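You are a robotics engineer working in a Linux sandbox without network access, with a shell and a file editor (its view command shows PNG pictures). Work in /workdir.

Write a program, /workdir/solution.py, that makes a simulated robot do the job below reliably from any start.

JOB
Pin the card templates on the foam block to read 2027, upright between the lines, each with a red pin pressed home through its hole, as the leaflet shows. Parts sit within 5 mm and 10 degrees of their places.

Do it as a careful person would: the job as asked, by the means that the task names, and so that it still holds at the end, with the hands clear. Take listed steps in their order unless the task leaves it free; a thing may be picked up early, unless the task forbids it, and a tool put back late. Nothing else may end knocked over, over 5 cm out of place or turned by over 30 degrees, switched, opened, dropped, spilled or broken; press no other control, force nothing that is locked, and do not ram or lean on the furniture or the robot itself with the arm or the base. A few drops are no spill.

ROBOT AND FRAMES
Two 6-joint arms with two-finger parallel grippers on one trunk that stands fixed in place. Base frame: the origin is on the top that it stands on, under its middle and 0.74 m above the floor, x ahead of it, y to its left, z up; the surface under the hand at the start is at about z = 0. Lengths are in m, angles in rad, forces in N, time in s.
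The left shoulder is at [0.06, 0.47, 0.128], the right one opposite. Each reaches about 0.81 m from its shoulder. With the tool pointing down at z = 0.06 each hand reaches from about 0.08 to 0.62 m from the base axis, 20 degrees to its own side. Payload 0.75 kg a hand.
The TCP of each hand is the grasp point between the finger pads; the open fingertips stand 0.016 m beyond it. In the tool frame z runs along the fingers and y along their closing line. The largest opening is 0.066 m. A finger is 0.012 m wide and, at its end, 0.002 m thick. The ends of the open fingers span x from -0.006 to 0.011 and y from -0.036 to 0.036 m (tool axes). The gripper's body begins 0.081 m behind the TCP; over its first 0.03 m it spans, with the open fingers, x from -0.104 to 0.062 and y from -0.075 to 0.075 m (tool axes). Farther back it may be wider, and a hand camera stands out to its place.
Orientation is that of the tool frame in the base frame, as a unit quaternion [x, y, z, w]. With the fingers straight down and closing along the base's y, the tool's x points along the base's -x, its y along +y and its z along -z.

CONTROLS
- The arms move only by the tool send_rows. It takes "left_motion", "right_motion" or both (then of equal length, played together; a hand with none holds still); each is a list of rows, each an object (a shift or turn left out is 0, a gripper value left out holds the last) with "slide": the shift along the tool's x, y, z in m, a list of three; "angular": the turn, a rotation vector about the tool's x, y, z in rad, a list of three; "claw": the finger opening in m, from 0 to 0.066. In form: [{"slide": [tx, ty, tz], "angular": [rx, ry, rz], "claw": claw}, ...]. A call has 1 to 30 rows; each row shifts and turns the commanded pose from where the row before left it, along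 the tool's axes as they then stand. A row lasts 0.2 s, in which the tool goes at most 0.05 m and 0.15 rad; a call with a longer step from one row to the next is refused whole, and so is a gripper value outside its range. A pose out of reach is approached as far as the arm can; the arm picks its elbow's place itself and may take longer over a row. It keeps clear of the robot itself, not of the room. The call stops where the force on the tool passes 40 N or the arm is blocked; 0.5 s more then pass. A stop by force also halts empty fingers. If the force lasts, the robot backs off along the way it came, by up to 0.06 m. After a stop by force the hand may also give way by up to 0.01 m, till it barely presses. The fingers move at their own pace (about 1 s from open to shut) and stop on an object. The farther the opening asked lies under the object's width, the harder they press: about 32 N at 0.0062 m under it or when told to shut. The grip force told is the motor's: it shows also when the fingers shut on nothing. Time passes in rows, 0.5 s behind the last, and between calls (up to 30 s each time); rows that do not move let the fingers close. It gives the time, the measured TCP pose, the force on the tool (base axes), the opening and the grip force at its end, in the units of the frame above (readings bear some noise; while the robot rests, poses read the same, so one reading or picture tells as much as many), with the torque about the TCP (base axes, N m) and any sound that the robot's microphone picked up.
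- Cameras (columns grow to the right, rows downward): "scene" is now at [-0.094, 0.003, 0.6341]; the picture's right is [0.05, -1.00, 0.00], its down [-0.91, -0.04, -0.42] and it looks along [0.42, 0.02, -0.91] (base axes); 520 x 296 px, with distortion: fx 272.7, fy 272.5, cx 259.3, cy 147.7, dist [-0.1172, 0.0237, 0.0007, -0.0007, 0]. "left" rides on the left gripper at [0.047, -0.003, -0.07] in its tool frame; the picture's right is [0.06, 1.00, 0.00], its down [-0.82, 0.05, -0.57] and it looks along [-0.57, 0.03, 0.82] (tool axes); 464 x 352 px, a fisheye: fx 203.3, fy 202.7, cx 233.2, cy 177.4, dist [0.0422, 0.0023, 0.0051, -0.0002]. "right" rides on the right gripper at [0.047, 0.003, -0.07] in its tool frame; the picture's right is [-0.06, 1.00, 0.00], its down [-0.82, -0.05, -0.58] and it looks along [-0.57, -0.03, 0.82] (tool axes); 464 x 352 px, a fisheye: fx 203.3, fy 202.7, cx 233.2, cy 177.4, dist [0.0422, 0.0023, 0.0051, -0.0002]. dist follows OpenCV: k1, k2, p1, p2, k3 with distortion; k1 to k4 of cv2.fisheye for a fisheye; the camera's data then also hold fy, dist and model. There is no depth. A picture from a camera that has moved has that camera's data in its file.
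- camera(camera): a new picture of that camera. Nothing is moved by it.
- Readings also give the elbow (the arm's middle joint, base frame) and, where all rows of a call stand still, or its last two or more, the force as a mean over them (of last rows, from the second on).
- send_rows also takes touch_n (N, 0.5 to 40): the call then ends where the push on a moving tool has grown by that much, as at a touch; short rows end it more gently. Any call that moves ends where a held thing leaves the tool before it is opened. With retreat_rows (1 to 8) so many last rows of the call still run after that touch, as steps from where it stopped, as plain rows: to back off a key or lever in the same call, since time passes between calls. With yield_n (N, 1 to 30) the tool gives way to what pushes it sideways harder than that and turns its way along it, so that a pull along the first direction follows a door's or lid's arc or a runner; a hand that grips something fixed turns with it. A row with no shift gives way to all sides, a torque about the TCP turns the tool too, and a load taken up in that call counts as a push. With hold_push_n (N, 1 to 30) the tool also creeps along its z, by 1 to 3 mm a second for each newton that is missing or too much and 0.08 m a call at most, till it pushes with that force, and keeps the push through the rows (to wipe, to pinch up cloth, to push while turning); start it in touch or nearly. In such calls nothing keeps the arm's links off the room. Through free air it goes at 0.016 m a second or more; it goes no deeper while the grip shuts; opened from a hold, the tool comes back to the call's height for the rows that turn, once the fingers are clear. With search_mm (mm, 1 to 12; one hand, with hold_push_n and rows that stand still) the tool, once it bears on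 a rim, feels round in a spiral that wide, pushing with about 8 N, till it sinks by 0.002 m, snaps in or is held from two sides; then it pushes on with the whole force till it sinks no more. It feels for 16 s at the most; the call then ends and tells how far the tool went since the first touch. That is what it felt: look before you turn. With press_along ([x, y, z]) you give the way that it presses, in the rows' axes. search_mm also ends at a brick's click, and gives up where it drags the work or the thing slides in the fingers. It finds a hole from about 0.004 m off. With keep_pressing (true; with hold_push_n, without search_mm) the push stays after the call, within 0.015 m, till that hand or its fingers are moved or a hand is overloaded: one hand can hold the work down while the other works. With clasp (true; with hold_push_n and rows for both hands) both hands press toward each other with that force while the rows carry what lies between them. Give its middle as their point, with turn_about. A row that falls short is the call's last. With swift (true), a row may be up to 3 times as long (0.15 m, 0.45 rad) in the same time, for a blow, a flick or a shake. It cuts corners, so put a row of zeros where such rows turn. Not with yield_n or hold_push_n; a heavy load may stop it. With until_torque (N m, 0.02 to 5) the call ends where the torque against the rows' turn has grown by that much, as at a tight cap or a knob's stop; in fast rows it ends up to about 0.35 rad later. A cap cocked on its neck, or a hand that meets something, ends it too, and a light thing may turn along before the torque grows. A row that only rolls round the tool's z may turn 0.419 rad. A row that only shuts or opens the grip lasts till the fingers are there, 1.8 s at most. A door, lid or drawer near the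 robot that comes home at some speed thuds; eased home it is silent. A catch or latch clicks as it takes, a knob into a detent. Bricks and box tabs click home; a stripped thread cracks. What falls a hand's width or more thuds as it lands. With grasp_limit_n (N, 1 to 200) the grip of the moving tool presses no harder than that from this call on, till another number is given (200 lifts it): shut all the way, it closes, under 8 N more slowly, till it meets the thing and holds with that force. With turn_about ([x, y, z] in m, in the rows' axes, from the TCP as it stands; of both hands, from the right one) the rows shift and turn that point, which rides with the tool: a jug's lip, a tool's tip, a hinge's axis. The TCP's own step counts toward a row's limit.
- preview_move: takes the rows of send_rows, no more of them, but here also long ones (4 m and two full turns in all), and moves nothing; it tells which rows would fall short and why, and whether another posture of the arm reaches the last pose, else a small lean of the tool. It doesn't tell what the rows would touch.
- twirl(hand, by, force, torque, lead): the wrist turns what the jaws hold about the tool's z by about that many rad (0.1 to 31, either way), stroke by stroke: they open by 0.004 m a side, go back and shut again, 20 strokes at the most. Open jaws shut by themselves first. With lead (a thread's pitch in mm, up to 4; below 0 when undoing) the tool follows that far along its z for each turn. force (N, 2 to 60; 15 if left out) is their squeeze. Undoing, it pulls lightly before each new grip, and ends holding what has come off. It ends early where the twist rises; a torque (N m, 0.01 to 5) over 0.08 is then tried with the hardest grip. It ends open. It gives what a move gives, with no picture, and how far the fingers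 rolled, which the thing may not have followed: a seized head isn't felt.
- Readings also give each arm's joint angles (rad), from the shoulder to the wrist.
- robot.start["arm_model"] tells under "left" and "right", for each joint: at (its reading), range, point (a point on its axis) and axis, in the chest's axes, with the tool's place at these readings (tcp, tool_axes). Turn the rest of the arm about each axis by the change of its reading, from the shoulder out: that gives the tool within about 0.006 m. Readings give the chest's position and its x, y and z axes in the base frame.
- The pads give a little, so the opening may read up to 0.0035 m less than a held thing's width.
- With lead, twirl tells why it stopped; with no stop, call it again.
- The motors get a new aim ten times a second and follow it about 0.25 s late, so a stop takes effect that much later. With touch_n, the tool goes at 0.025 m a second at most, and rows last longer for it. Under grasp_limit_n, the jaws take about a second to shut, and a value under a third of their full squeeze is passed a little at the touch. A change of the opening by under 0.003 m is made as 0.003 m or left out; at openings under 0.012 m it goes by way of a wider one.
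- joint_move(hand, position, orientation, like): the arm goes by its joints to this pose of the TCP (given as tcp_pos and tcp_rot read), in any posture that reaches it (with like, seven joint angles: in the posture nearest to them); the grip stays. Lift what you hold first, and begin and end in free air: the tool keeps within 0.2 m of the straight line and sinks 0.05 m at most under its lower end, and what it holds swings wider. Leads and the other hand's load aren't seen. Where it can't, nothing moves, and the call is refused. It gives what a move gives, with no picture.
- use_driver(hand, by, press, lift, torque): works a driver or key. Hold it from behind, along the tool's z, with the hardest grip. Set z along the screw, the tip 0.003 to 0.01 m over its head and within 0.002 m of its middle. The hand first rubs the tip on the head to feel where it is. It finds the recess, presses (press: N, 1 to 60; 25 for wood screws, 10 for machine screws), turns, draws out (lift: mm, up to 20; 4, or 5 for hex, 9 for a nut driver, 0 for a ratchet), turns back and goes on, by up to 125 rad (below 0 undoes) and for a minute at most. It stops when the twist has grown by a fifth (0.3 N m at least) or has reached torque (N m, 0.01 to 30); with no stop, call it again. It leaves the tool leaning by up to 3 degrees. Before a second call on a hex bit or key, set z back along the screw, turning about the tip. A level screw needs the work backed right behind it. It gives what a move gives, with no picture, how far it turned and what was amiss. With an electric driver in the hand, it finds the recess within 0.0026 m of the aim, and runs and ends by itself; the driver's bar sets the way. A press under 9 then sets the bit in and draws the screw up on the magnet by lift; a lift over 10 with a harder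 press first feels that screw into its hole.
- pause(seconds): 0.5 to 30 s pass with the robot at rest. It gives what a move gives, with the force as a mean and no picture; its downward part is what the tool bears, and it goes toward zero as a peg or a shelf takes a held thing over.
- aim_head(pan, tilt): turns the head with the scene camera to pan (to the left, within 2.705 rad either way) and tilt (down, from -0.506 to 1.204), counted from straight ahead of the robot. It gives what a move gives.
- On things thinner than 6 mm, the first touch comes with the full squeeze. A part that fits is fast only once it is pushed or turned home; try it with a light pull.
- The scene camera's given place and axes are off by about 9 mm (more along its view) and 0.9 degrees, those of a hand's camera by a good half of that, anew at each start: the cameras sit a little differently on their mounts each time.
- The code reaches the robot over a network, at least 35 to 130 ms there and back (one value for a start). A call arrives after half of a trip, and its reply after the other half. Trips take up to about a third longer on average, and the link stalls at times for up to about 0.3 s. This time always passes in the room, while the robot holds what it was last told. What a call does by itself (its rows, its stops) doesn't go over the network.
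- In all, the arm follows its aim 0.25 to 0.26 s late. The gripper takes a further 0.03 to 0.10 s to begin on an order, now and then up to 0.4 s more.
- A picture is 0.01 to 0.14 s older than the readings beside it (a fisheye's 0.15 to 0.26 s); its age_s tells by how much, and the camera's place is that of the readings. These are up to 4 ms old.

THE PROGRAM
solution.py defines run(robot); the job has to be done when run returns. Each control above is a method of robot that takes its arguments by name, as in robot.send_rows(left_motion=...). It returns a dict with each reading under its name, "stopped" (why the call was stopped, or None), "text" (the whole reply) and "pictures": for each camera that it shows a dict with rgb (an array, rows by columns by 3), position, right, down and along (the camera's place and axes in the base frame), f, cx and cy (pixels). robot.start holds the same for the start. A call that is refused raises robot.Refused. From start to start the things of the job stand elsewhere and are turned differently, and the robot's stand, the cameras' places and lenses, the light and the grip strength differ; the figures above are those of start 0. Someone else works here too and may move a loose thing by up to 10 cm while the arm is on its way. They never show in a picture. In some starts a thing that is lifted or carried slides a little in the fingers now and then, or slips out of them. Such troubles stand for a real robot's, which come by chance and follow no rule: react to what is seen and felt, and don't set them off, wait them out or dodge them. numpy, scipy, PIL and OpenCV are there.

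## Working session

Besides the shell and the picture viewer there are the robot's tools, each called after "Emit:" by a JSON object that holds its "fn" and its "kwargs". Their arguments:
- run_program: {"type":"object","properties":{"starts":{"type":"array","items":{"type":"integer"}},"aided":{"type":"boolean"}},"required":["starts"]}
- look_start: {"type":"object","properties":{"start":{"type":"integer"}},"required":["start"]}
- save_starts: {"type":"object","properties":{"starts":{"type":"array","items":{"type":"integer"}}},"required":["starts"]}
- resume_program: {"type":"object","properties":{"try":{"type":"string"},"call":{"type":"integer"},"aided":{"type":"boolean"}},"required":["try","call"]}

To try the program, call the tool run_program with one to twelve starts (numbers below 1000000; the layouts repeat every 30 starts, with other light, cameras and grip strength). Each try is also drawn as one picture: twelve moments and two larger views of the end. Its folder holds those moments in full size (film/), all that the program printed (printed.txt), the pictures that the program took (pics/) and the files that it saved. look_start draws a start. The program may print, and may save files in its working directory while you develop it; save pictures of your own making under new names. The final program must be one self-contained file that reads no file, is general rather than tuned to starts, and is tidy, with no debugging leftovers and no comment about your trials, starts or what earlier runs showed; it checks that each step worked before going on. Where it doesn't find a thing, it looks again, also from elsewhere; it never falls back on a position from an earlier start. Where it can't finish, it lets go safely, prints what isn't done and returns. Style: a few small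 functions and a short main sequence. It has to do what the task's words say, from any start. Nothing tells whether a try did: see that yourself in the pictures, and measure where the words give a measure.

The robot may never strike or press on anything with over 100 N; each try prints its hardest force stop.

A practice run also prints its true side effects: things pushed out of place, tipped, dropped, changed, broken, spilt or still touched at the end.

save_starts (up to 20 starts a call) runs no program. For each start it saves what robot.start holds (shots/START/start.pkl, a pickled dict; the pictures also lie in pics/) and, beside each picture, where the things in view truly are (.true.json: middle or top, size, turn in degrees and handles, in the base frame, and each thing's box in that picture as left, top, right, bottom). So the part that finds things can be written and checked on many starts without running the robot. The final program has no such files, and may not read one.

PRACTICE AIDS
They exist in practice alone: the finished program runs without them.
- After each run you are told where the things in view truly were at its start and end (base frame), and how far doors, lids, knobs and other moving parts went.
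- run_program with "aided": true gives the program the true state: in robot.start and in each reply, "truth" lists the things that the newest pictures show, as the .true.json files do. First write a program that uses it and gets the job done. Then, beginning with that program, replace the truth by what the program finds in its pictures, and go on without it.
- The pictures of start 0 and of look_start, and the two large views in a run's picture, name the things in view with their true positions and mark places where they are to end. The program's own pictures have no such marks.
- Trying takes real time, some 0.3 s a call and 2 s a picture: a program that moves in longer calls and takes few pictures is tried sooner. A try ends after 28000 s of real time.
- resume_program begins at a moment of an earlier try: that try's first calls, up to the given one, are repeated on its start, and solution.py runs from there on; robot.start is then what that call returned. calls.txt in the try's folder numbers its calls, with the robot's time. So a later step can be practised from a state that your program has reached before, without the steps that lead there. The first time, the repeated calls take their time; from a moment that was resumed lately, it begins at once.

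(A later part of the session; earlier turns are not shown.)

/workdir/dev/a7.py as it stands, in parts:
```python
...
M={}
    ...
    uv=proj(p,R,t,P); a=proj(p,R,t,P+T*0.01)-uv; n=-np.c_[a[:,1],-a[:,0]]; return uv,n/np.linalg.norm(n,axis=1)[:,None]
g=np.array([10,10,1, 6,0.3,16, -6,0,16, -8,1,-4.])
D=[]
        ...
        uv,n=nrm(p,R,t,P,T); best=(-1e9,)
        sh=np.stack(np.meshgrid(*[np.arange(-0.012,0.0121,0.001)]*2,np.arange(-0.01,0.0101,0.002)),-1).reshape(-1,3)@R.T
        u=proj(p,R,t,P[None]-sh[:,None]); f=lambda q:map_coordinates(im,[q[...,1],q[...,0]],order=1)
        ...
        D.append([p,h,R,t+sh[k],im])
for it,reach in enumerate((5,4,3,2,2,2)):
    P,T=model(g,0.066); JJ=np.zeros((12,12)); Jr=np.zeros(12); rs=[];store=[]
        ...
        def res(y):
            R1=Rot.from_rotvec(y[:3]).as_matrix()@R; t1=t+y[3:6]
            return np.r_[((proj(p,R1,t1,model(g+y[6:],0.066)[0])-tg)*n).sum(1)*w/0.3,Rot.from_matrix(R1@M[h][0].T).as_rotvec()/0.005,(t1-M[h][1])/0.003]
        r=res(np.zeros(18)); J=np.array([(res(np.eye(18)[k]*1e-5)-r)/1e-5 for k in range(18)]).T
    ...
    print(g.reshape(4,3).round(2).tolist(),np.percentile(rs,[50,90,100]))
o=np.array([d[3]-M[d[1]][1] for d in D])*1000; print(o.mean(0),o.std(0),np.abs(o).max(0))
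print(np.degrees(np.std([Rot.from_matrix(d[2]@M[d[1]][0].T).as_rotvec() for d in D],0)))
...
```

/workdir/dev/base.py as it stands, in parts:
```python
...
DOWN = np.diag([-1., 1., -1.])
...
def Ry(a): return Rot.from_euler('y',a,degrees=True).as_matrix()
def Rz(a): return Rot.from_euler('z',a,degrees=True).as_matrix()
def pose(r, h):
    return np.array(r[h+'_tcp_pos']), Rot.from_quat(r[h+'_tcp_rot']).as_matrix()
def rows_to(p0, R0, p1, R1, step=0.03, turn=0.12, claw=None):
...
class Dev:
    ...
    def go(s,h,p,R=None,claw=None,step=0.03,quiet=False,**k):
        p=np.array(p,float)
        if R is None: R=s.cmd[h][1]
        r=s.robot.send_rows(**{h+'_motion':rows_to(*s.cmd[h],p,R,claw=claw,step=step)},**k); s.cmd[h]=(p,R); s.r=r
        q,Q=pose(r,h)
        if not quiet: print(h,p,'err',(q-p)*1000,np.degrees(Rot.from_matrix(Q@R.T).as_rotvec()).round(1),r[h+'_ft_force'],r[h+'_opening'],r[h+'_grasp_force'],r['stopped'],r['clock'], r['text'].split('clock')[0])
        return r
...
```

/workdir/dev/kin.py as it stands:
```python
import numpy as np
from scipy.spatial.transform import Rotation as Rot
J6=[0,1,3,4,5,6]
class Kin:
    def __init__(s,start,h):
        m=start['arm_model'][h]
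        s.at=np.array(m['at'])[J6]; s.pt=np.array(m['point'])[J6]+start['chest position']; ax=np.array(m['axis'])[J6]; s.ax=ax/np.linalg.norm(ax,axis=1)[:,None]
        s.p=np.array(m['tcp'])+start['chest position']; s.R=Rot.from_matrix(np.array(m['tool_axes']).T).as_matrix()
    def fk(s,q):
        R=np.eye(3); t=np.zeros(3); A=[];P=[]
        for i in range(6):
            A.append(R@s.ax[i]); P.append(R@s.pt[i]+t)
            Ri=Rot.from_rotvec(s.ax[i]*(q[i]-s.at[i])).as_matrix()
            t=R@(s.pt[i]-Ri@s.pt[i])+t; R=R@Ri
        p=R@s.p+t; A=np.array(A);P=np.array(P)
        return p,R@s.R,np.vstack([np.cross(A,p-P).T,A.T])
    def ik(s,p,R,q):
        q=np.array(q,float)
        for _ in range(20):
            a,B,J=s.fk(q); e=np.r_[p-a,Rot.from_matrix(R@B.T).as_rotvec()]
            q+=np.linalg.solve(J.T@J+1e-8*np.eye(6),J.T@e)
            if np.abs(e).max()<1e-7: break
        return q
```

View /workdir/v/a.png

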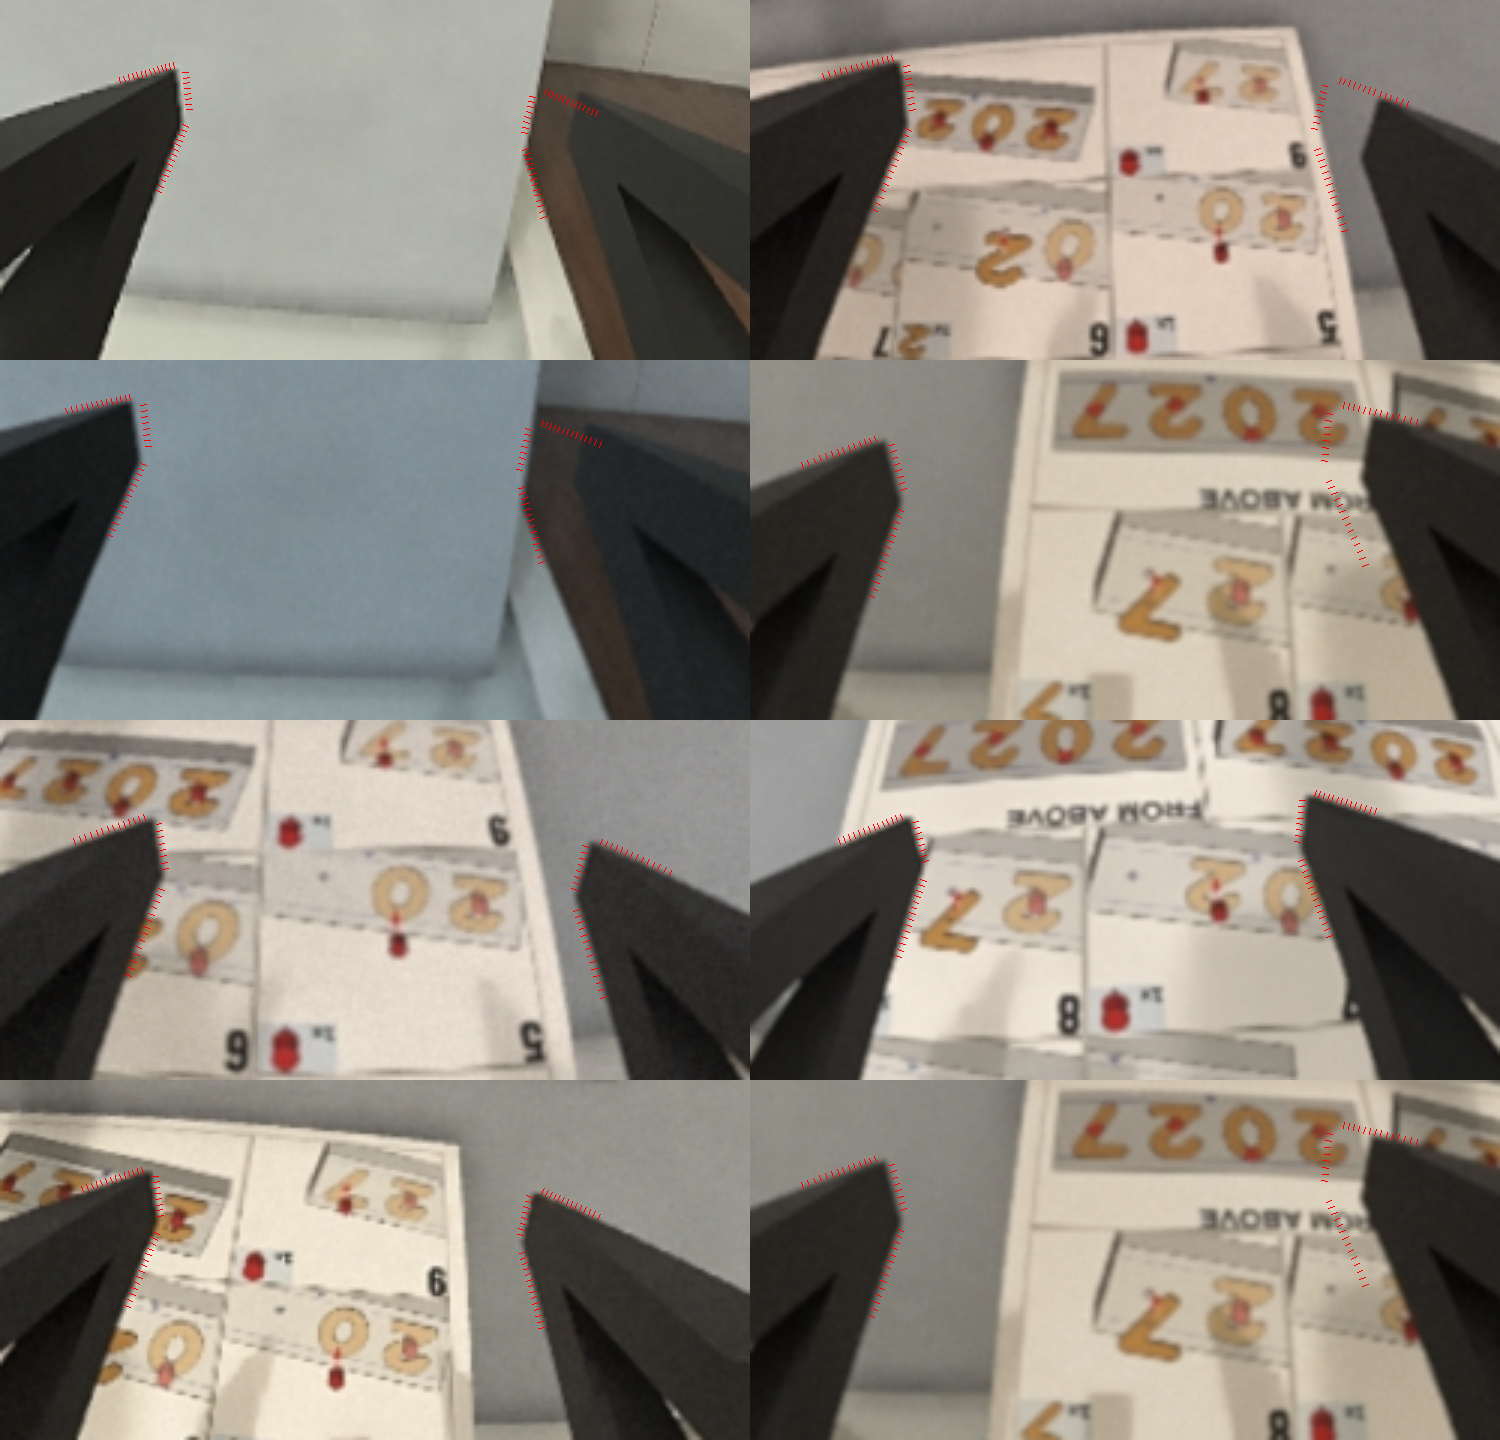

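```bash
cd /workdir; python3 - <<'EOF'
s=open('dev/a7.py').read()
s=s.replace("g=np.array([10,10,1, 6,0.3,16, -6,0,16, -8,1,-4.])","g=np.array([12.25,7.7,0.2, 8.76,0.5,17, -1,0,15.8, -7.6,1.66,-4.1])")
s=s.replace("np.arange(-0.01,0.0101,0.002)","np.arange(-0.024,0.0241,0.0015)").replace("(t1-M[h][1])/0.003]","(t1-M[h][1])@M[h][0]/[0.003,0.003,0.007]]").replace("(5,4,3,2,2,2)","(3,3,2,2,2,2,2,2)")
s=s.replace("o=np.array([d[3]-M[d[1]][1] for d in D])","o=np.array([(d[3]-M[d[1]][1])@M[d[1]][0] for d in D])")
open('dev/a7.py','w').write(s)
EOF
python3 dev/a7.py
```

```text
left [ 47.1895  -2.8732 -69.7903] [0.5251 0.5918 0.17  ] [[0.0601, -0.8167, -0.5739], [0.9982, 0.0492, 0.0345], [0.0001, -0.5749, 0.8182]]
right [ 47.2902   2.715  -69.9565] [0.6921 0.6304 0.2749] [[-0.0599, -0.8166, -0.5741], [0.9982, -0.0491, -0.0343], [-0.0002, -0.5751, 0.8181]]
[[12.18, 7.77, 0.23], [8.84, 0.46, 16.74], [-0.95, -0.0, 15.6], [-7.69, 1.75, -4.09]] [0.1036 0.1478 0.3263]
[[12.21, 7.76, 0.25], [8.81, 0.53, 16.84], [-0.89, -0.0, 15.58], [-7.64, 1.75, -4.14]] [0.0919 0.1249 0.3106]
[[12.22, 7.75, 0.27], [8.83, 0.53, 16.84], [-0.88, -0.0, 15.59], [-7.61, 1.74, -4.16]] [0.087  0.1137 0.2634]
[[12.22, 7.75, 0.3], [8.83, 0.53, 16.83], [-0.87, -0.0, 15.58], [-7.61, 1.74, -4.18]] [0.0865 0.1129 0.1884]
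[[12.21, 7.74, 0.32], [8.84, 0.53, 16.82], [-0.87, -0.0, 15.58], [-7.61, 1.74, -4.2]] [0.0853 0.1108 0.1988]
[[12.21, 7.73, 0.34], [8.84, 0.53, 16.82], [-0.87, -0.0, 15.58], [-7.61, 1.74, -4.22]] [0.0855 0.1143 0.1958]
[[12.2, 7.72, 0.36], [8.84, 0.52, 16.82], [-0.87, -0.0, 15.58], [-7.61, 1.74, -4.24]] [0.0866 0.1104 0.1981]
[[12.2, 7.71, 0.38], [8.84, 0.53, 16.82], [-0.87, -0.0, 15.58], [-7.62, 1.74, -4.25]] [0.0864 0.1122 0.1975]
[ 0.5199 -0.0249 -0.0957] [3.2074 2.999  6.4972] [12.9735  7.2228 17.8745]
[0.2087 0.1273 0.2933]
```

```bash
cd /workdir; cat dev/base.py dev/kin.py > solution.py; cat >> solution.py <<'EOF'
def lean(heading,a):
    return Rz(heading)@Ry(a)@Rz(180)@DOWN
def run(robot):
    d=Dev(robot)
    d.go('right',[0.25,-0.33,0.2],DOWN); d.go('left',[0.25,0.33,0.2],DOWN)
    h='right'; K=Kin(robot.start,h)
    d.go(h,[0.2,-0.2,0.15],lean(-120,10))
    for pos in ([0.131,-0.09,0.11],[0.131,0.09,0.11]):
        d.go(h,pos,lean(-45,30))
        q=K.ik(*d.cmd[h],np.array(d.r[h+'_joint angles'])[J6])
        for j,k in ((0,.0015),(1,.004),(2,.004),(4,.002)):
            p0=pose(d.r,h)[0]; q0=np.array(d.r[h+'_joint angles'])[J6]; col=K.fk(q)[2][:3,j]; out=[]; c=0; other=[]
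            for s in [1]*8+[-1]*16+[1]*10:
                q[j]+=s*k; c+=s*k
                p,R,_=K.fk(q); r=robot.send_rows(**{h+'_motion':rows_to(*d.cmd[h],p,R)+[{}]}); d.cmd[h]=(p,R); d.r=r
                dp=pose(r,h)[0]-p0; a=dp@col/(col@col)
                out.append(f'{c*1000:.0f}:{a*1000:.1f}'); other.append(np.linalg.norm(dp-a*col)*1000)
            print('joint',j,'lever',np.linalg.norm(col).round(2),' '.join(out),'| off',np.round(other[::4],1))
EOF
```

```text
(no output)
```

Emit:
{"fn": "run_program", "kwargs": {"starts": [1], "aided": true}}

```text
start 1: the program ran to its end; ended at 280 s after 277 calls; force stops 0; side effects: none; picture: runs/009_start1/film.png
truly, at the start (base frame, m): punched card two middle [0.245, 0.182, 0.019], turned -90.0 degrees; punched card nought middle [0.141, 0.182, 0.019], turned -90.0 degrees; punched card two middle [0.141, 0.258, 0.019], turned -90.0 degrees; punched card seven middle [0.245, 0.258, 0.019], turned -90.0 degrees; red push pin middle [0.153, -0.186, 0.029], turned -90.0 degrees; red push pin middle [0.153, -0.214, 0.029], turned -90.0 degrees; red push pin middle [0.153, -0.242, 0.029], turned -90.0 degrees; red push pin middle [0.153, -0.27, 0.029], turned -90.0 degrees; template leaflet middle [0.465, 0.002, 0.133], turned -93.0 degrees; template work board middle [0.193, 0.0, 0.014], turned -90.0 degrees; ruled foam block middle [0.131, 0.0, 0.032], turned -90.0 degrees
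truly, at the end (base frame, m): punched card two middle [0.245, 0.182, 0.019], turned -90.0 degrees; punched card nought middle [0.141, 0.182, 0.019], turned -90.0 degrees; punched card two middle [0.141, 0.258, 0.019], turned -90.0 degrees; punched card seven middle [0.245, 0.258, 0.019], turned -90.0 degrees; red push pin middle [0.153, -0.186, 0.029], turned -90.0 degrees; red push pin middle [0.153, -0.214, 0.029], turned -90.0 degrees; red push pin middle [0.153, -0.242, 0.029], turned -90.0 degrees; red push pin middle [0.153, -0.27, 0.029], turned -90.0 degrees; ruled foam block middle [0.131, 0.0, 0.032], turned -90.0 degrees; template work board middle [0.193, 0.0, 0.014], turned -90.0 degrees; template leaflet middle [0.465, 0.002, 0.133], turned -93.0 degrees
4 -6:-3.6 -5:-4.1 -3:-3.8 -2:-2.9 -0:-2.6 1:-2.6 3:-0.8 | off [0.4 1.5 2.  2.3 2.5 2.4 3.2 3.6 3.3]
joint 1 lever 0.38 4:-0.1 8:4.6 12:7.0 16:8.5 20:15.3 24:17.7 28:24.9 32:28.2 28:28.2 24:28.2 20:27.9 16:28.2 12:27.4 8:24.2 4:17.7 0:16.4 -4:11.5 -8:7.6 -12:6.3 -16:-4.8 -20:-5.8 -24:-10.3 -28:-12.0 -32:-18.1 -28:-18.7 -24:-18.9 -20:-18.9 -16:-18.9 -12:-17.8 -8:-15.4 -4:-11.4 0:-6.6 4:-2.1 8:-1.6 | off [0.4 1.1 2.  2.2 2.  2.1 1.6 2.1 1.9]
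joint 2 lever 0.43 4:1.2 8:3.9 12:5.9 16:11.5 20:19.4 24:22.0 28:27.7 32:30.2 28:31.2 24:32.4 20:28.9 16:29.0 12:27.2 8:20.7 4:16.8 0:14.7 -4:10.3 -8:6.9 -12:1.7 -16:-0.4 -20:-4.6 -24:-8.8 -28:-15.4 -32:-20.9 -28:-21.3 -24:-23.5 -20:-22.5 -16:-18.4 -12:-13.0 -8:-7.7 -4:-4.6 0:-0.8 4:3.2 8:6.9 | off [0.1 1.1 0.9 1.5 2.1 2.3 1.3 2.4 2.6]
joint 4 lever 0.2 2:0.7 4:1.8 6:3.2 8:11.4 10:11.8 12:15.2 14:17.4 16:18.9 14:19.2 12:19.9 10:20.6 8:20.9 6:20.9 4:20.9 2:6.1 0:6.8 -2:7.2 -4:8.2 -6:8.2 -8:8.2 -10:8.2 -12:-0.6 -14:-0.6 -16:-1.0 -14:-1.0 -12:-1.4 -10:-1.0 -8:-0.6 -6:8.6 -4:8.6 -2:8.6 0:8.6 2:8.9 4:8.9 | off [0.2 1.1 1.2 1.3 1.8 1.8 1.9 2.3 2. ]
right [0.131 0.09  0.11 ] err [ 3.9 -3.6 -1.4] [-0.5 -0.6  0. ] [-1.5, -7.8, -1.2] 0.0659 0.0 None 145.6 
joint 0 lever 0.56 2:-0.2 3:1.6 5:3.2 6:3.6 8:4.1 9:7.9 10:8.5 12:9.7 10:9.9 9:9.9 8:10.1 6:10.2 5:10.2 3:10.2 2:9.8 0:9.6 -1:7.4 -3:7.3 -4:5.3 -6:3.3 -8:2.9 -9:2.7 -10:0.6 -12:-1.9 -10:-2.1 -9:-2.3 -8:-2.5 -6:-2.3 -5:-2.3 -3:-2.3 -2:-2.3 -0:-0.4 1:1.9 3:2.3 | off [1.3 1.8 2.1 2.5 2.9 3.5 3.5 3.6 2.5]
joint 1 lever 0.56 4:-0.1 8:0.1 12:3.3 16:4.2 20:8.7 24:16.3 28:19.9 32:25.6 28:25.6 24:23.0 20:23.1 16:23.8 12:23.1 8:22.5 4:22.3 0:22.4 -4:18.6 -8:15.0 -12:9.3 -16:-0.3 -20:-1.2 -24:-6.6 -28:-6.2 -32:-14.4 -28:-15.0 -24:-14.7 -20:-14.1 -16:-14.1 -12:-14.1 -8:-13.7 -4:-12.3 0:-4.2 4:-3.6 8:-2.8 | off [0.9 1.5 1.  1.4 0.9 2.4 3.  2.5 2.1]
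joint 2 lever 0.41 4:6.5 8:6.4 12:11.6 16:17.7 20:18.2 24:22.4 28:31.4 32:39.9 28:41.9 24:40.7 20:33.2 16:28.9 12:27.9 8:21.0 4:16.4 0:16.4 -4:12.0 -8:4.3 -12:2.7 -16:2.2 -20:-7.8 -24:-11.9 -28:-12.7 -32:-13.5 -28:-14.9 -24:-15.4 -20:-11.1 -16:-10.7 -12:-5.1 -8:-3.2 -4:-0.3 0:2.1 4:11.2 8:13.4 | off [0.9 2.3 1.6 2.2 1.8 2.9 3.  3.2 3.7]
joint 4 lever 0.2 2:4.5 4:6.9 6:7.5 8:18.0 10:18.3 12:18.4 14:18.7 16:34.1 14:33.5 12:21.6 10:22.7 8:22.7 6:16.6 4:16.4 2:16.4 0:1.5 -2:2.4 -4:4.9 -6:5.0 -8:8.5 -10:-2.1 -12:-1.6 -14:-1.6 -16:-2.3 -14:-2.7 -12:-2.9 -10:-2.9 -8:-2.6 -6:-2.3 -4:5.5 -2:6.0 0:6.5 2:6.1 4:14.2 | off [0.9 1.4 2.  1.2 1.3 1.5 1.6 2.  2.4]
```

```bash
cd /workdir; cat dev/base.py dev/kin.py > solution.py; cat >> solution.py <<'EOF'
def lean(heading,a):
    return Rz(heading)@Ry(a)@Rz(180)@DOWN
def run(robot):
    d=Dev(robot)
    d.go('right',[0.25,-0.33,0.2],DOWN); d.go('left',[0.25,0.33,0.2],DOWN)
    h='right'; K=Kin(robot.start,h)
    d.go(h,[0.2,-0.2,0.15],lean(-120,10))
    d.go(h,[0.131,0.03,0.11],lean(-45,30))
    J=lambda:np.array(d.r[h+'_joint angles'])[J6]
    q=K.ik(*d.cmd[h],J()); qs=q.copy(); j0=J(); ps=d.cmd[h][0]
    def play(qq,still=1):
        rows=[]
        for x in qq:
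            p,R,_=K.fk(x); rows+=rows_to(*d.cmd[h],p,R); d.cmd[h]=(p,R)
        d.r=robot.send_rows(**{h+'_motion':rows+[{}]*still})
    for j,k in ((4,.002),(2,.003)):
        for s in [1]*7+[-1]*14+[1]*7:
            q[j]+=s*k; play([q]); print(j,round((q[j]-qs[j])*1000),((J()-j0)*1000).round().astype(int),((pose(d.r,h)[0]-ps)*1000).round(1))
    rng=np.random.default_rng(0); band=np.array([6,14,12,7,7,8])/1000
    for name,amps,rep in (('A',np.linspace(2,0.2,14),2),('B',np.linspace(3,0.1,28),1),('C',np.linspace(1.5,0.3,9),3)):
        E=[]
        for i in range(12):
            tp=ps+rng.uniform(-.005,.005,3); q=K.ik(tp,lean(-45,30),q)
            play([q+band*a*(-1)**n for n,a in enumerate(amps) for _ in range(rep)]+[q]); E.append((pose(d.r,h)[0]-tp)*1000)
        print(name,np.mean(E,0),np.std(E,0))
EOF
```

```text
(no output)
```

Emit:
{"fn": "run_program", "kwargs": {"starts": [1], "aided": true}}

```text
start 1: the program crashed; ended at 65 s after 61 calls; force stops 0; side effects: none; picture: runs/010_start1/film.png
truly, at the start (base frame, m): punched card two middle [0.245, 0.182, 0.019], turned -90.0 degrees; punched card nought middle [0.141, 0.182, 0.019], turned -90.0 degrees; punched card two middle [0.141, 0.258, 0.019], turned -90.0 degrees; punched card seven middle [0.245, 0.258, 0.019], turned -90.0 degrees; red push pin middle [0.153, -0.186, 0.029], turned -90.0 degrees; red push pin middle [0.153, -0.214, 0.029], turned -90.0 degrees; red push pin middle [0.153, -0.242, 0.029], turned -90.0 degrees; red push pin middle [0.153, -0.27, 0.029], turned -90.0 degrees; template leaflet middle [0.465, 0.002, 0.133], turned -93.0 degrees; template work board middle [0.193, 0.0, 0.014], turned -90.0 degrees; ruled foam block middle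 [0.131, 0.0, 0.032], turned -90.0 degrees
truly, at the end (base frame, m): punched card two middle [0.245, 0.182, 0.019], turned -90.0 degrees; punched card nought middle [0.141, 0.182, 0.019], turned -90.0 degrees; punched card two middle [0.141, 0.258, 0.019], turned -90.0 degrees; punched card seven middle [0.245, 0.258, 0.019], turned -90.0 degrees; red push pin middle [0.153, -0.186, 0.029], turned -90.0 degrees; red push pin middle [0.153, -0.214, 0.029], turned -90.0 degrees; red push pin middle [0.153, -0.242, 0.029], turned -90.0 degrees; red push pin middle [0.153, -0.27, 0.029], turned -90.0 degrees; ruled foam block middle [0.131, 0.0, 0.032], turned -90.0 degrees; template work board middle [0.193, 0.0, 0.014], turned -90.0 degrees; template leaflet middle [0.465, 0.002, 0.133], turned -93.0 degrees
 1  -2  -9] [ 3.3  0.1 -1. ]
4 -12 [  1   5 -13   1  -2  -9] [ 3.5  0.4 -1. ]
4 -10 [  1   5 -13   1  -2  -9] [ 3.5  0.4 -1. ]
4 -8 [  1   5 -13   1  -2  -9] [ 3.4  0.4 -1. ]
4 -6 [  1   5 -13   1   3  -7] [ 2.7 -0.5 -1.1]
4 -4 [  1   5 -13   5   2  -9] [ 2.4 -0.3 -1. ]
4 -2 [  1   5 -13   5   0  -9] [ 2.5 -0.2 -1.1]
4 0 [  1   5 -13   5   5  -9] [ 2.1 -0.7 -1.1]
2 3 [  1   5 -13   5   3  -9] [ 2.1 -0.7 -1.2]
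2 6 [  1   5 -11   5   3  -9] [ 2.1 -0.8 -1.3]
2 9 [ 1  5 -7  5  2 -9] [ 2.  -1.6 -2.6]
2 12 [ 1  5 -4  5  2 -9] [ 1.6 -2.2 -4. ]
2 15 [ 1  5  0  5  2 -9] [ 1.2 -3.3 -5.4]
2 18 [ 1  5  3  5  2 -9] [ 0.9 -4.1 -5.9]
2 21 [ 1  5  3  5  2 -9] [ 0.9 -4.2 -6. ]
2 18 [ 1  5  3  5  2 -9] [ 0.8 -4.3 -6.2]
2 15 [ 1  5  3  5  3 -9] [ 0.6 -4.6 -6.3]
2 12 [ 1  5  3  0  7 -7] [ 0.9 -5.2 -6.8]
2 9 [ 1  7  1  0  7 -7] [ 1.1 -4.9 -6.4]
2 6 [ 1  7  1  5  7 -7] [ 0.6 -4.6 -6. ]
2 3 [ 1  7 -7  5 10 -7] [ 0.7 -3.1 -3.8]
2 0 [  1   7 -11   5  12  -7] [ 1.1 -2.5 -2.7]
2 -3 [  1   7 -11   5   7  -7] [ 1.5 -1.6 -2.5]
2 -6 [  1   7 -13   3   7  -7] [ 2.  -1.2 -1.9]
2 -9 [  1   7 -18   1  10  -7] [ 1.9 -0.3 -0.3]
2 -12 [  1   7 -18   5   9  -9] [ 1.7  0.3 -0.1]
2 -15 [  1   7 -21   5   7  -9] [2.3 1.1 0.8]
2 -18 [  3   7 -27   3  10  -9] [2.6 1.9 2.3]
2 -21 [  3   7 -27   3   9  -9] [2.9 2.3 2.5]
2 -18 [  3   7 -27   3   5  -9] [3.2 3.  2.5]
2 -15 [  3   7 -28   3   7  -9] [2.8 2.8 2.6]
2 -12 [  3   7 -28   5   5  -9] [3.  3.3 2.7]
2 -9 [  3   7 -27   5   5  -9] [2.8 3.1 2.6]
2 -6 [  3   7 -25   5   5  -9] [2.6 2.4 1.8]
2 -3 [  3   7 -25   5   5  -9] [2.5 2.3 1.6]
2 0 [  3   7 -18   5   5  -9] [ 2.1  0.5 -0.3]
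Traceback (most recent call last):
  File "solution.py", line 78, in run
    play([q+band*a*(-1)**n for n,a in enumerate(amps) for _ in range(rep)]+[q]); E.append((pose(d.r,h)[0]-tp)*1000)
    ~~~~^^^^^^^^^^^^^^^^^^^^^^^^^^^^^^^^^^^^^^^^^^^^^^^^^^^^^^^^^^^^^^^^^^^^^^^
  File "solution.py", line 69, in play
    d.r=robot.send_rows(**{h+'_motion':rows+[{}]*still})
        ~~~~~~~~~~~~~~~^^^^^^^^^^^^^^^^^^^^^^^^^^^^^^^^^
Refused: the rows must be a list of 1 to 30 entries
```

```bash
cd /workdir; ls; ls dev runs; cat dev/base.py; cat dev/kin.py; cat solution.py
```

```text
dev
pics
runs
shots
solution.py
start0
v
dev:
a1.py
a2.py
a3.py
a4.py
a5.py
a6.py
a7.py
base.py
g.npy
kin.py
mont.py
prev.py
vis0.py

runs:
002_start1
004_start0
005_start0
008_start25
009_start1
010_start1
import numpy as np, os, pickle, time, sys
from scipy.spatial.transform import Rotation as Rot
np.set_printoptions(precision=4, suppress=True, linewidth=200)
DOWN = np.diag([-1., 1., -1.])
def Rx(a): return Rot.from_euler('x',a,degrees=True).as_matrix()
def Ry(a): return Rot.from_euler('y',a,degrees=True).as_matrix()
def Rz(a): return Rot.from_euler('z',a,degrees=True).as_matrix()
def pose(r, h):
    return np.array(r[h+'_tcp_pos']), Rot.from_quat(r[h+'_tcp_rot']).as_matrix()
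def rows_to(p0, R0, p1, R1, step=0.03, turn=0.12, claw=None):
    rv = Rot.from_matrix(R0.T@R1).as_rotvec()
    n = max(1, int(np.ceil(max(np.linalg.norm(p1-p0)/step, np.linalg.norm(rv)/turn))))
    out=[]; R=R0
    for i in range(n):
        row={'slide': (R.T@(p1-p0)/n).tolist(), 'angular': (rv/n).tolist()}
        if claw is not None: row['claw']=claw
        out.append(row); R=R@Rot.from_rotvec(rv/n).as_matrix()
    return out
class Dev:
    def __init__(s,robot):
        s.robot=robot; s.r=robot.start; s.cmd={h:pose(robot.start,h) for h in ('left','right')}; s.log=[]
    def go(s,h,p,R=None,claw=None,step=0.03,quiet=False,**k):
        p=np.array(p,float)
        if R is None: R=s.cmd[h][1]
        r=s.robot.send_rows(**{h+'_motion':rows_to(*s.cmd[h],p,R,claw=claw,step=step)},**k); s.cmd[h]=(p,R); s.r=r
        q,Q=pose(r,h)
        if not quiet: print(h,p,'err',(q-p)*1000,np.degrees(Rot.from_matrix(Q@R.T).as_rotvec()).round(1),r[h+'_ft_force'],r[h+'_opening'],r[h+'_grasp_force'],r['stopped'],r['clock'], r['text'].split('clock')[0])
        return r
    def pic(s,c,tag=''):
        r=s.robot.camera(camera=c); s.log.append(dict(tag=tag,cam=c,pic=r['pictures'][c],truth=r.get('truth'),r={k:v for k,v in s.r.items() if k not in('pictures','truth')},cmd=dict(s.cmd))); return r
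    def save(s): pickle.dump(s.log,open('log.pkl','wb'))
import numpy as np
from scipy.spatial.transform import Rotation as Rot
J6=[0,1,3,4,5,6]
class Kin:
    def __init__(s,start,h):
        m=start['arm_model'][h]
        s.at=np.array(m['at'])[J6]; s.pt=np.array(m['point'])[J6]+start['chest position']; ax=np.array(m['axis'])[J6]; s.ax=ax/np.linalg.norm(ax,axis=1)[:,None]
        s.p=np.array(m['tcp'])+start['chest position']; s.R=Rot.from_matrix(np.array(m['tool_axes']).T).as_matrix()
    def fk(s,q):
        R=np.eye(3); t=np.zeros(3); A=[];P=[]
        for i in range(6):
            A.append(R@s.ax[i]); P.append(R@s.pt[i]+t)
            Ri=Rot.from_rotvec(s.ax[i]*(q[i]-s.at[i])).as_matrix()
            t=R@(s.pt[i]-Ri@s.pt[i])+t; R=R@Ri
        p=R@s.p+t; A=np.array(A);P=np.array(P)
        return p,R@s.R,np.vstack([np.cross(A,p-P).T,A.T])
    def ik(s,p,R,q):
        q=np.array(q,float)
        for _ in range(20):
            a,B,J=s.fk(q); e=np.r_[p-a,Rot.from_matrix(R@B.T).as_rotvec()]
            q+=np.linalg.solve(J.T@J+1e-8*np.eye(6),J.T@e)
            if np.abs(e).max()<1e-7: break
        return q
import numpy as np, os, pickle, time, sys
from scipy.spatial.transform import Rotation as Rot
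np.set_printoptions(precision=4, suppress=True, linewidth=200)
DOWN = np.diag([-1., 1., -1.])
def Rx(a): return Rot.from_euler('x',a,degrees=True).as_matrix()
def Ry(a): return Rot.from_euler('y',a,degrees=True).as_matrix()
def Rz(a): return Rot.from_euler('z',a,degrees=True).as_matrix()
def pose(r, h):
    return np.array(r[h+'_tcp_pos']), Rot.from_quat(r[h+'_tcp_rot']).as_matrix()
def rows_to(p0, R0, p1, R1, step=0.03, turn=0.12, claw=None):
    rv = Rot.from_matrix(R0.T@R1).as_rotvec()
    n = max(1, int(np.ceil(max(np.linalg.norm(p1-p0)/step, np.linalg.norm(rv)/turn))))
    out=[]; R=R0
    for i in range(n):
        row={'slide': (R.T@(p1-p0)/n).tolist(), 'angular': (rv/n).tolist()}
        if claw is not None: row['claw']=claw
        out.append(row); R=R@Rot.from_rotvec(rv/n).as_matrix()
    return out
class Dev:
    def __init__(s,robot):
        s.robot=robot; s.r=robot.start; s.cmd={h:pose(robot.start,h) for h in ('left','right')}; s.log=[]
    def go(s,h,p,R=None,claw=None,step=0.03,quiet=False,**k):
        p=np.array(p,float)
        if R is None: R=s.cmd[h][1]
        r=s.robot.send_rows(**{h+'_motion':rows_to(*s.cmd[h],p,R,claw=claw,step=step)},**k); s.cmd[h]=(p,R); s.r=r
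        q,Q=pose(r,h)
        if not quiet: print(h,p,'err',(q-p)*1000,np.degrees(Rot.from_matrix(Q@R.T).as_rotvec()).round(1),r[h+'_ft_force'],r[h+'_opening'],r[h+'_grasp_force'],r['stopped'],r['clock'], r['text'].split('clock')[0])
        return r
    def pic(s,c,tag=''):
        r=s.robot.camera(camera=c); s.log.append(dict(tag=tag,cam=c,pic=r['pictures'][c],truth=r.get('truth'),r={k:v for k,v in s.r.items() if k not in('pictures','truth')},cmd=dict(s.cmd))); return r
    def save(s): pickle.dump(s.log,open('log.pkl','wb'))
import numpy as np
from scipy.spatial.transform import Rotation as Rot
J6=[0,1,3,4,5,6]
class Kin:
    def __init__(s,start,h):
        m=start['arm_model'][h]
        s.at=np.array(m['at'])[J6]; s.pt=np.array(m['point'])[J6]+start['chest position']; ax=np.array(m['axis'])[J6]; s.ax=ax/np.linalg.norm(ax,axis=1)[:,None]
        s.p=np.array(m['tcp'])+start['chest position']; s.R=Rot.from_matrix(np.array(m['tool_axes']).T).as_matrix()
    def fk(s,q):
        R=np.eye(3); t=np.zeros(3); A=[];P=[]
        for i in range(6):
            A.append(R@s.ax[i]); P.append(R@s.pt[i]+t)
            Ri=Rot.from_rotvec(s.ax[i]*(q[i]-s.at[i])).as_matrix()
            t=R@(s.pt[i]-Ri@s.pt[i])+t; R=R@Ri
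        p=R@s.p+t; A=np.array(A);P=np.array(P)
        return p,R@s.R,np.vstack([np.cross(A,p-P).T,A.T])
    def ik(s,p,R,q):
        q=np.array(q,float)
        for _ in range(20):
            a,B,J=s.fk(q); e=np.r_[p-a,Rot.from_matrix(R@B.T).as_rotvec()]
            q+=np.linalg.solve(J.T@J+1e-8*np.eye(6),J.T@e)
            if np.abs(e).max()<1e-7: break
        return q
def lean(heading,a):
    return Rz(heading)@Ry(a)@Rz(180)@DOWN
def run(robot):
    d=Dev(robot)
    d.go('right',[0.25,-0.33,0.2],DOWN); d.go('left',[0.25,0.33,0.2],DOWN)
    h='right'; K=Kin(robot.start,h)
    d.go(h,[0.2,-0.2,0.15],lean(-120,10))
    d.go(h,[0.131,0.03,0.11],lean(-45,30))
    J=lambda:np.array(d.r[h+'_joint angles'])[J6]
    q=K.ik(*d.cmd[h],J()); qs=q.copy(); j0=J(); ps=d.cmd[h][0]
    def play(qq,still=1):
        rows=[]
        for x in qq:
            p,R,_=K.fk(x); rows+=rows_to(*d.cmd[h],p,R); d.cmd[h]=(p,R)
        d.r=robot.send_rows(**{h+'_motion':rows+[{}]*still})
    for j,k in ((4,.002),(2,.003)):
        for s in [1]*7+[-1]*14+[1]*7:
            q[j]+=s*k; play([q]); print(j,round((q[j]-qs[j])*1000),((J()-j0)*1000).round().astype(int),((pose(d.r,h)[0]-ps)*1000).round(1))
    rng=np.random.default_rng(0); band=np.array([6,14,12,7,7,8])/1000
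    for name,amps,rep in (('A',np.linspace(2,0.2,14),2),('B',np.linspace(3,0.1,28),1),('C',np.linspace(1.5,0.3,9),3)):
        E=[]
        for i in range(12):
            tp=ps+rng.uniform(-.005,.005,3); q=K.ik(tp,lean(-45,30),q)
            play([q+band*a*(-1)**n for n,a in enumerate(amps) for _ in range(rep)]+[q]); E.append((pose(d.r,h)[0]-tp)*1000)
        print(name,np.mean(E,0),np.std(E,0))
```

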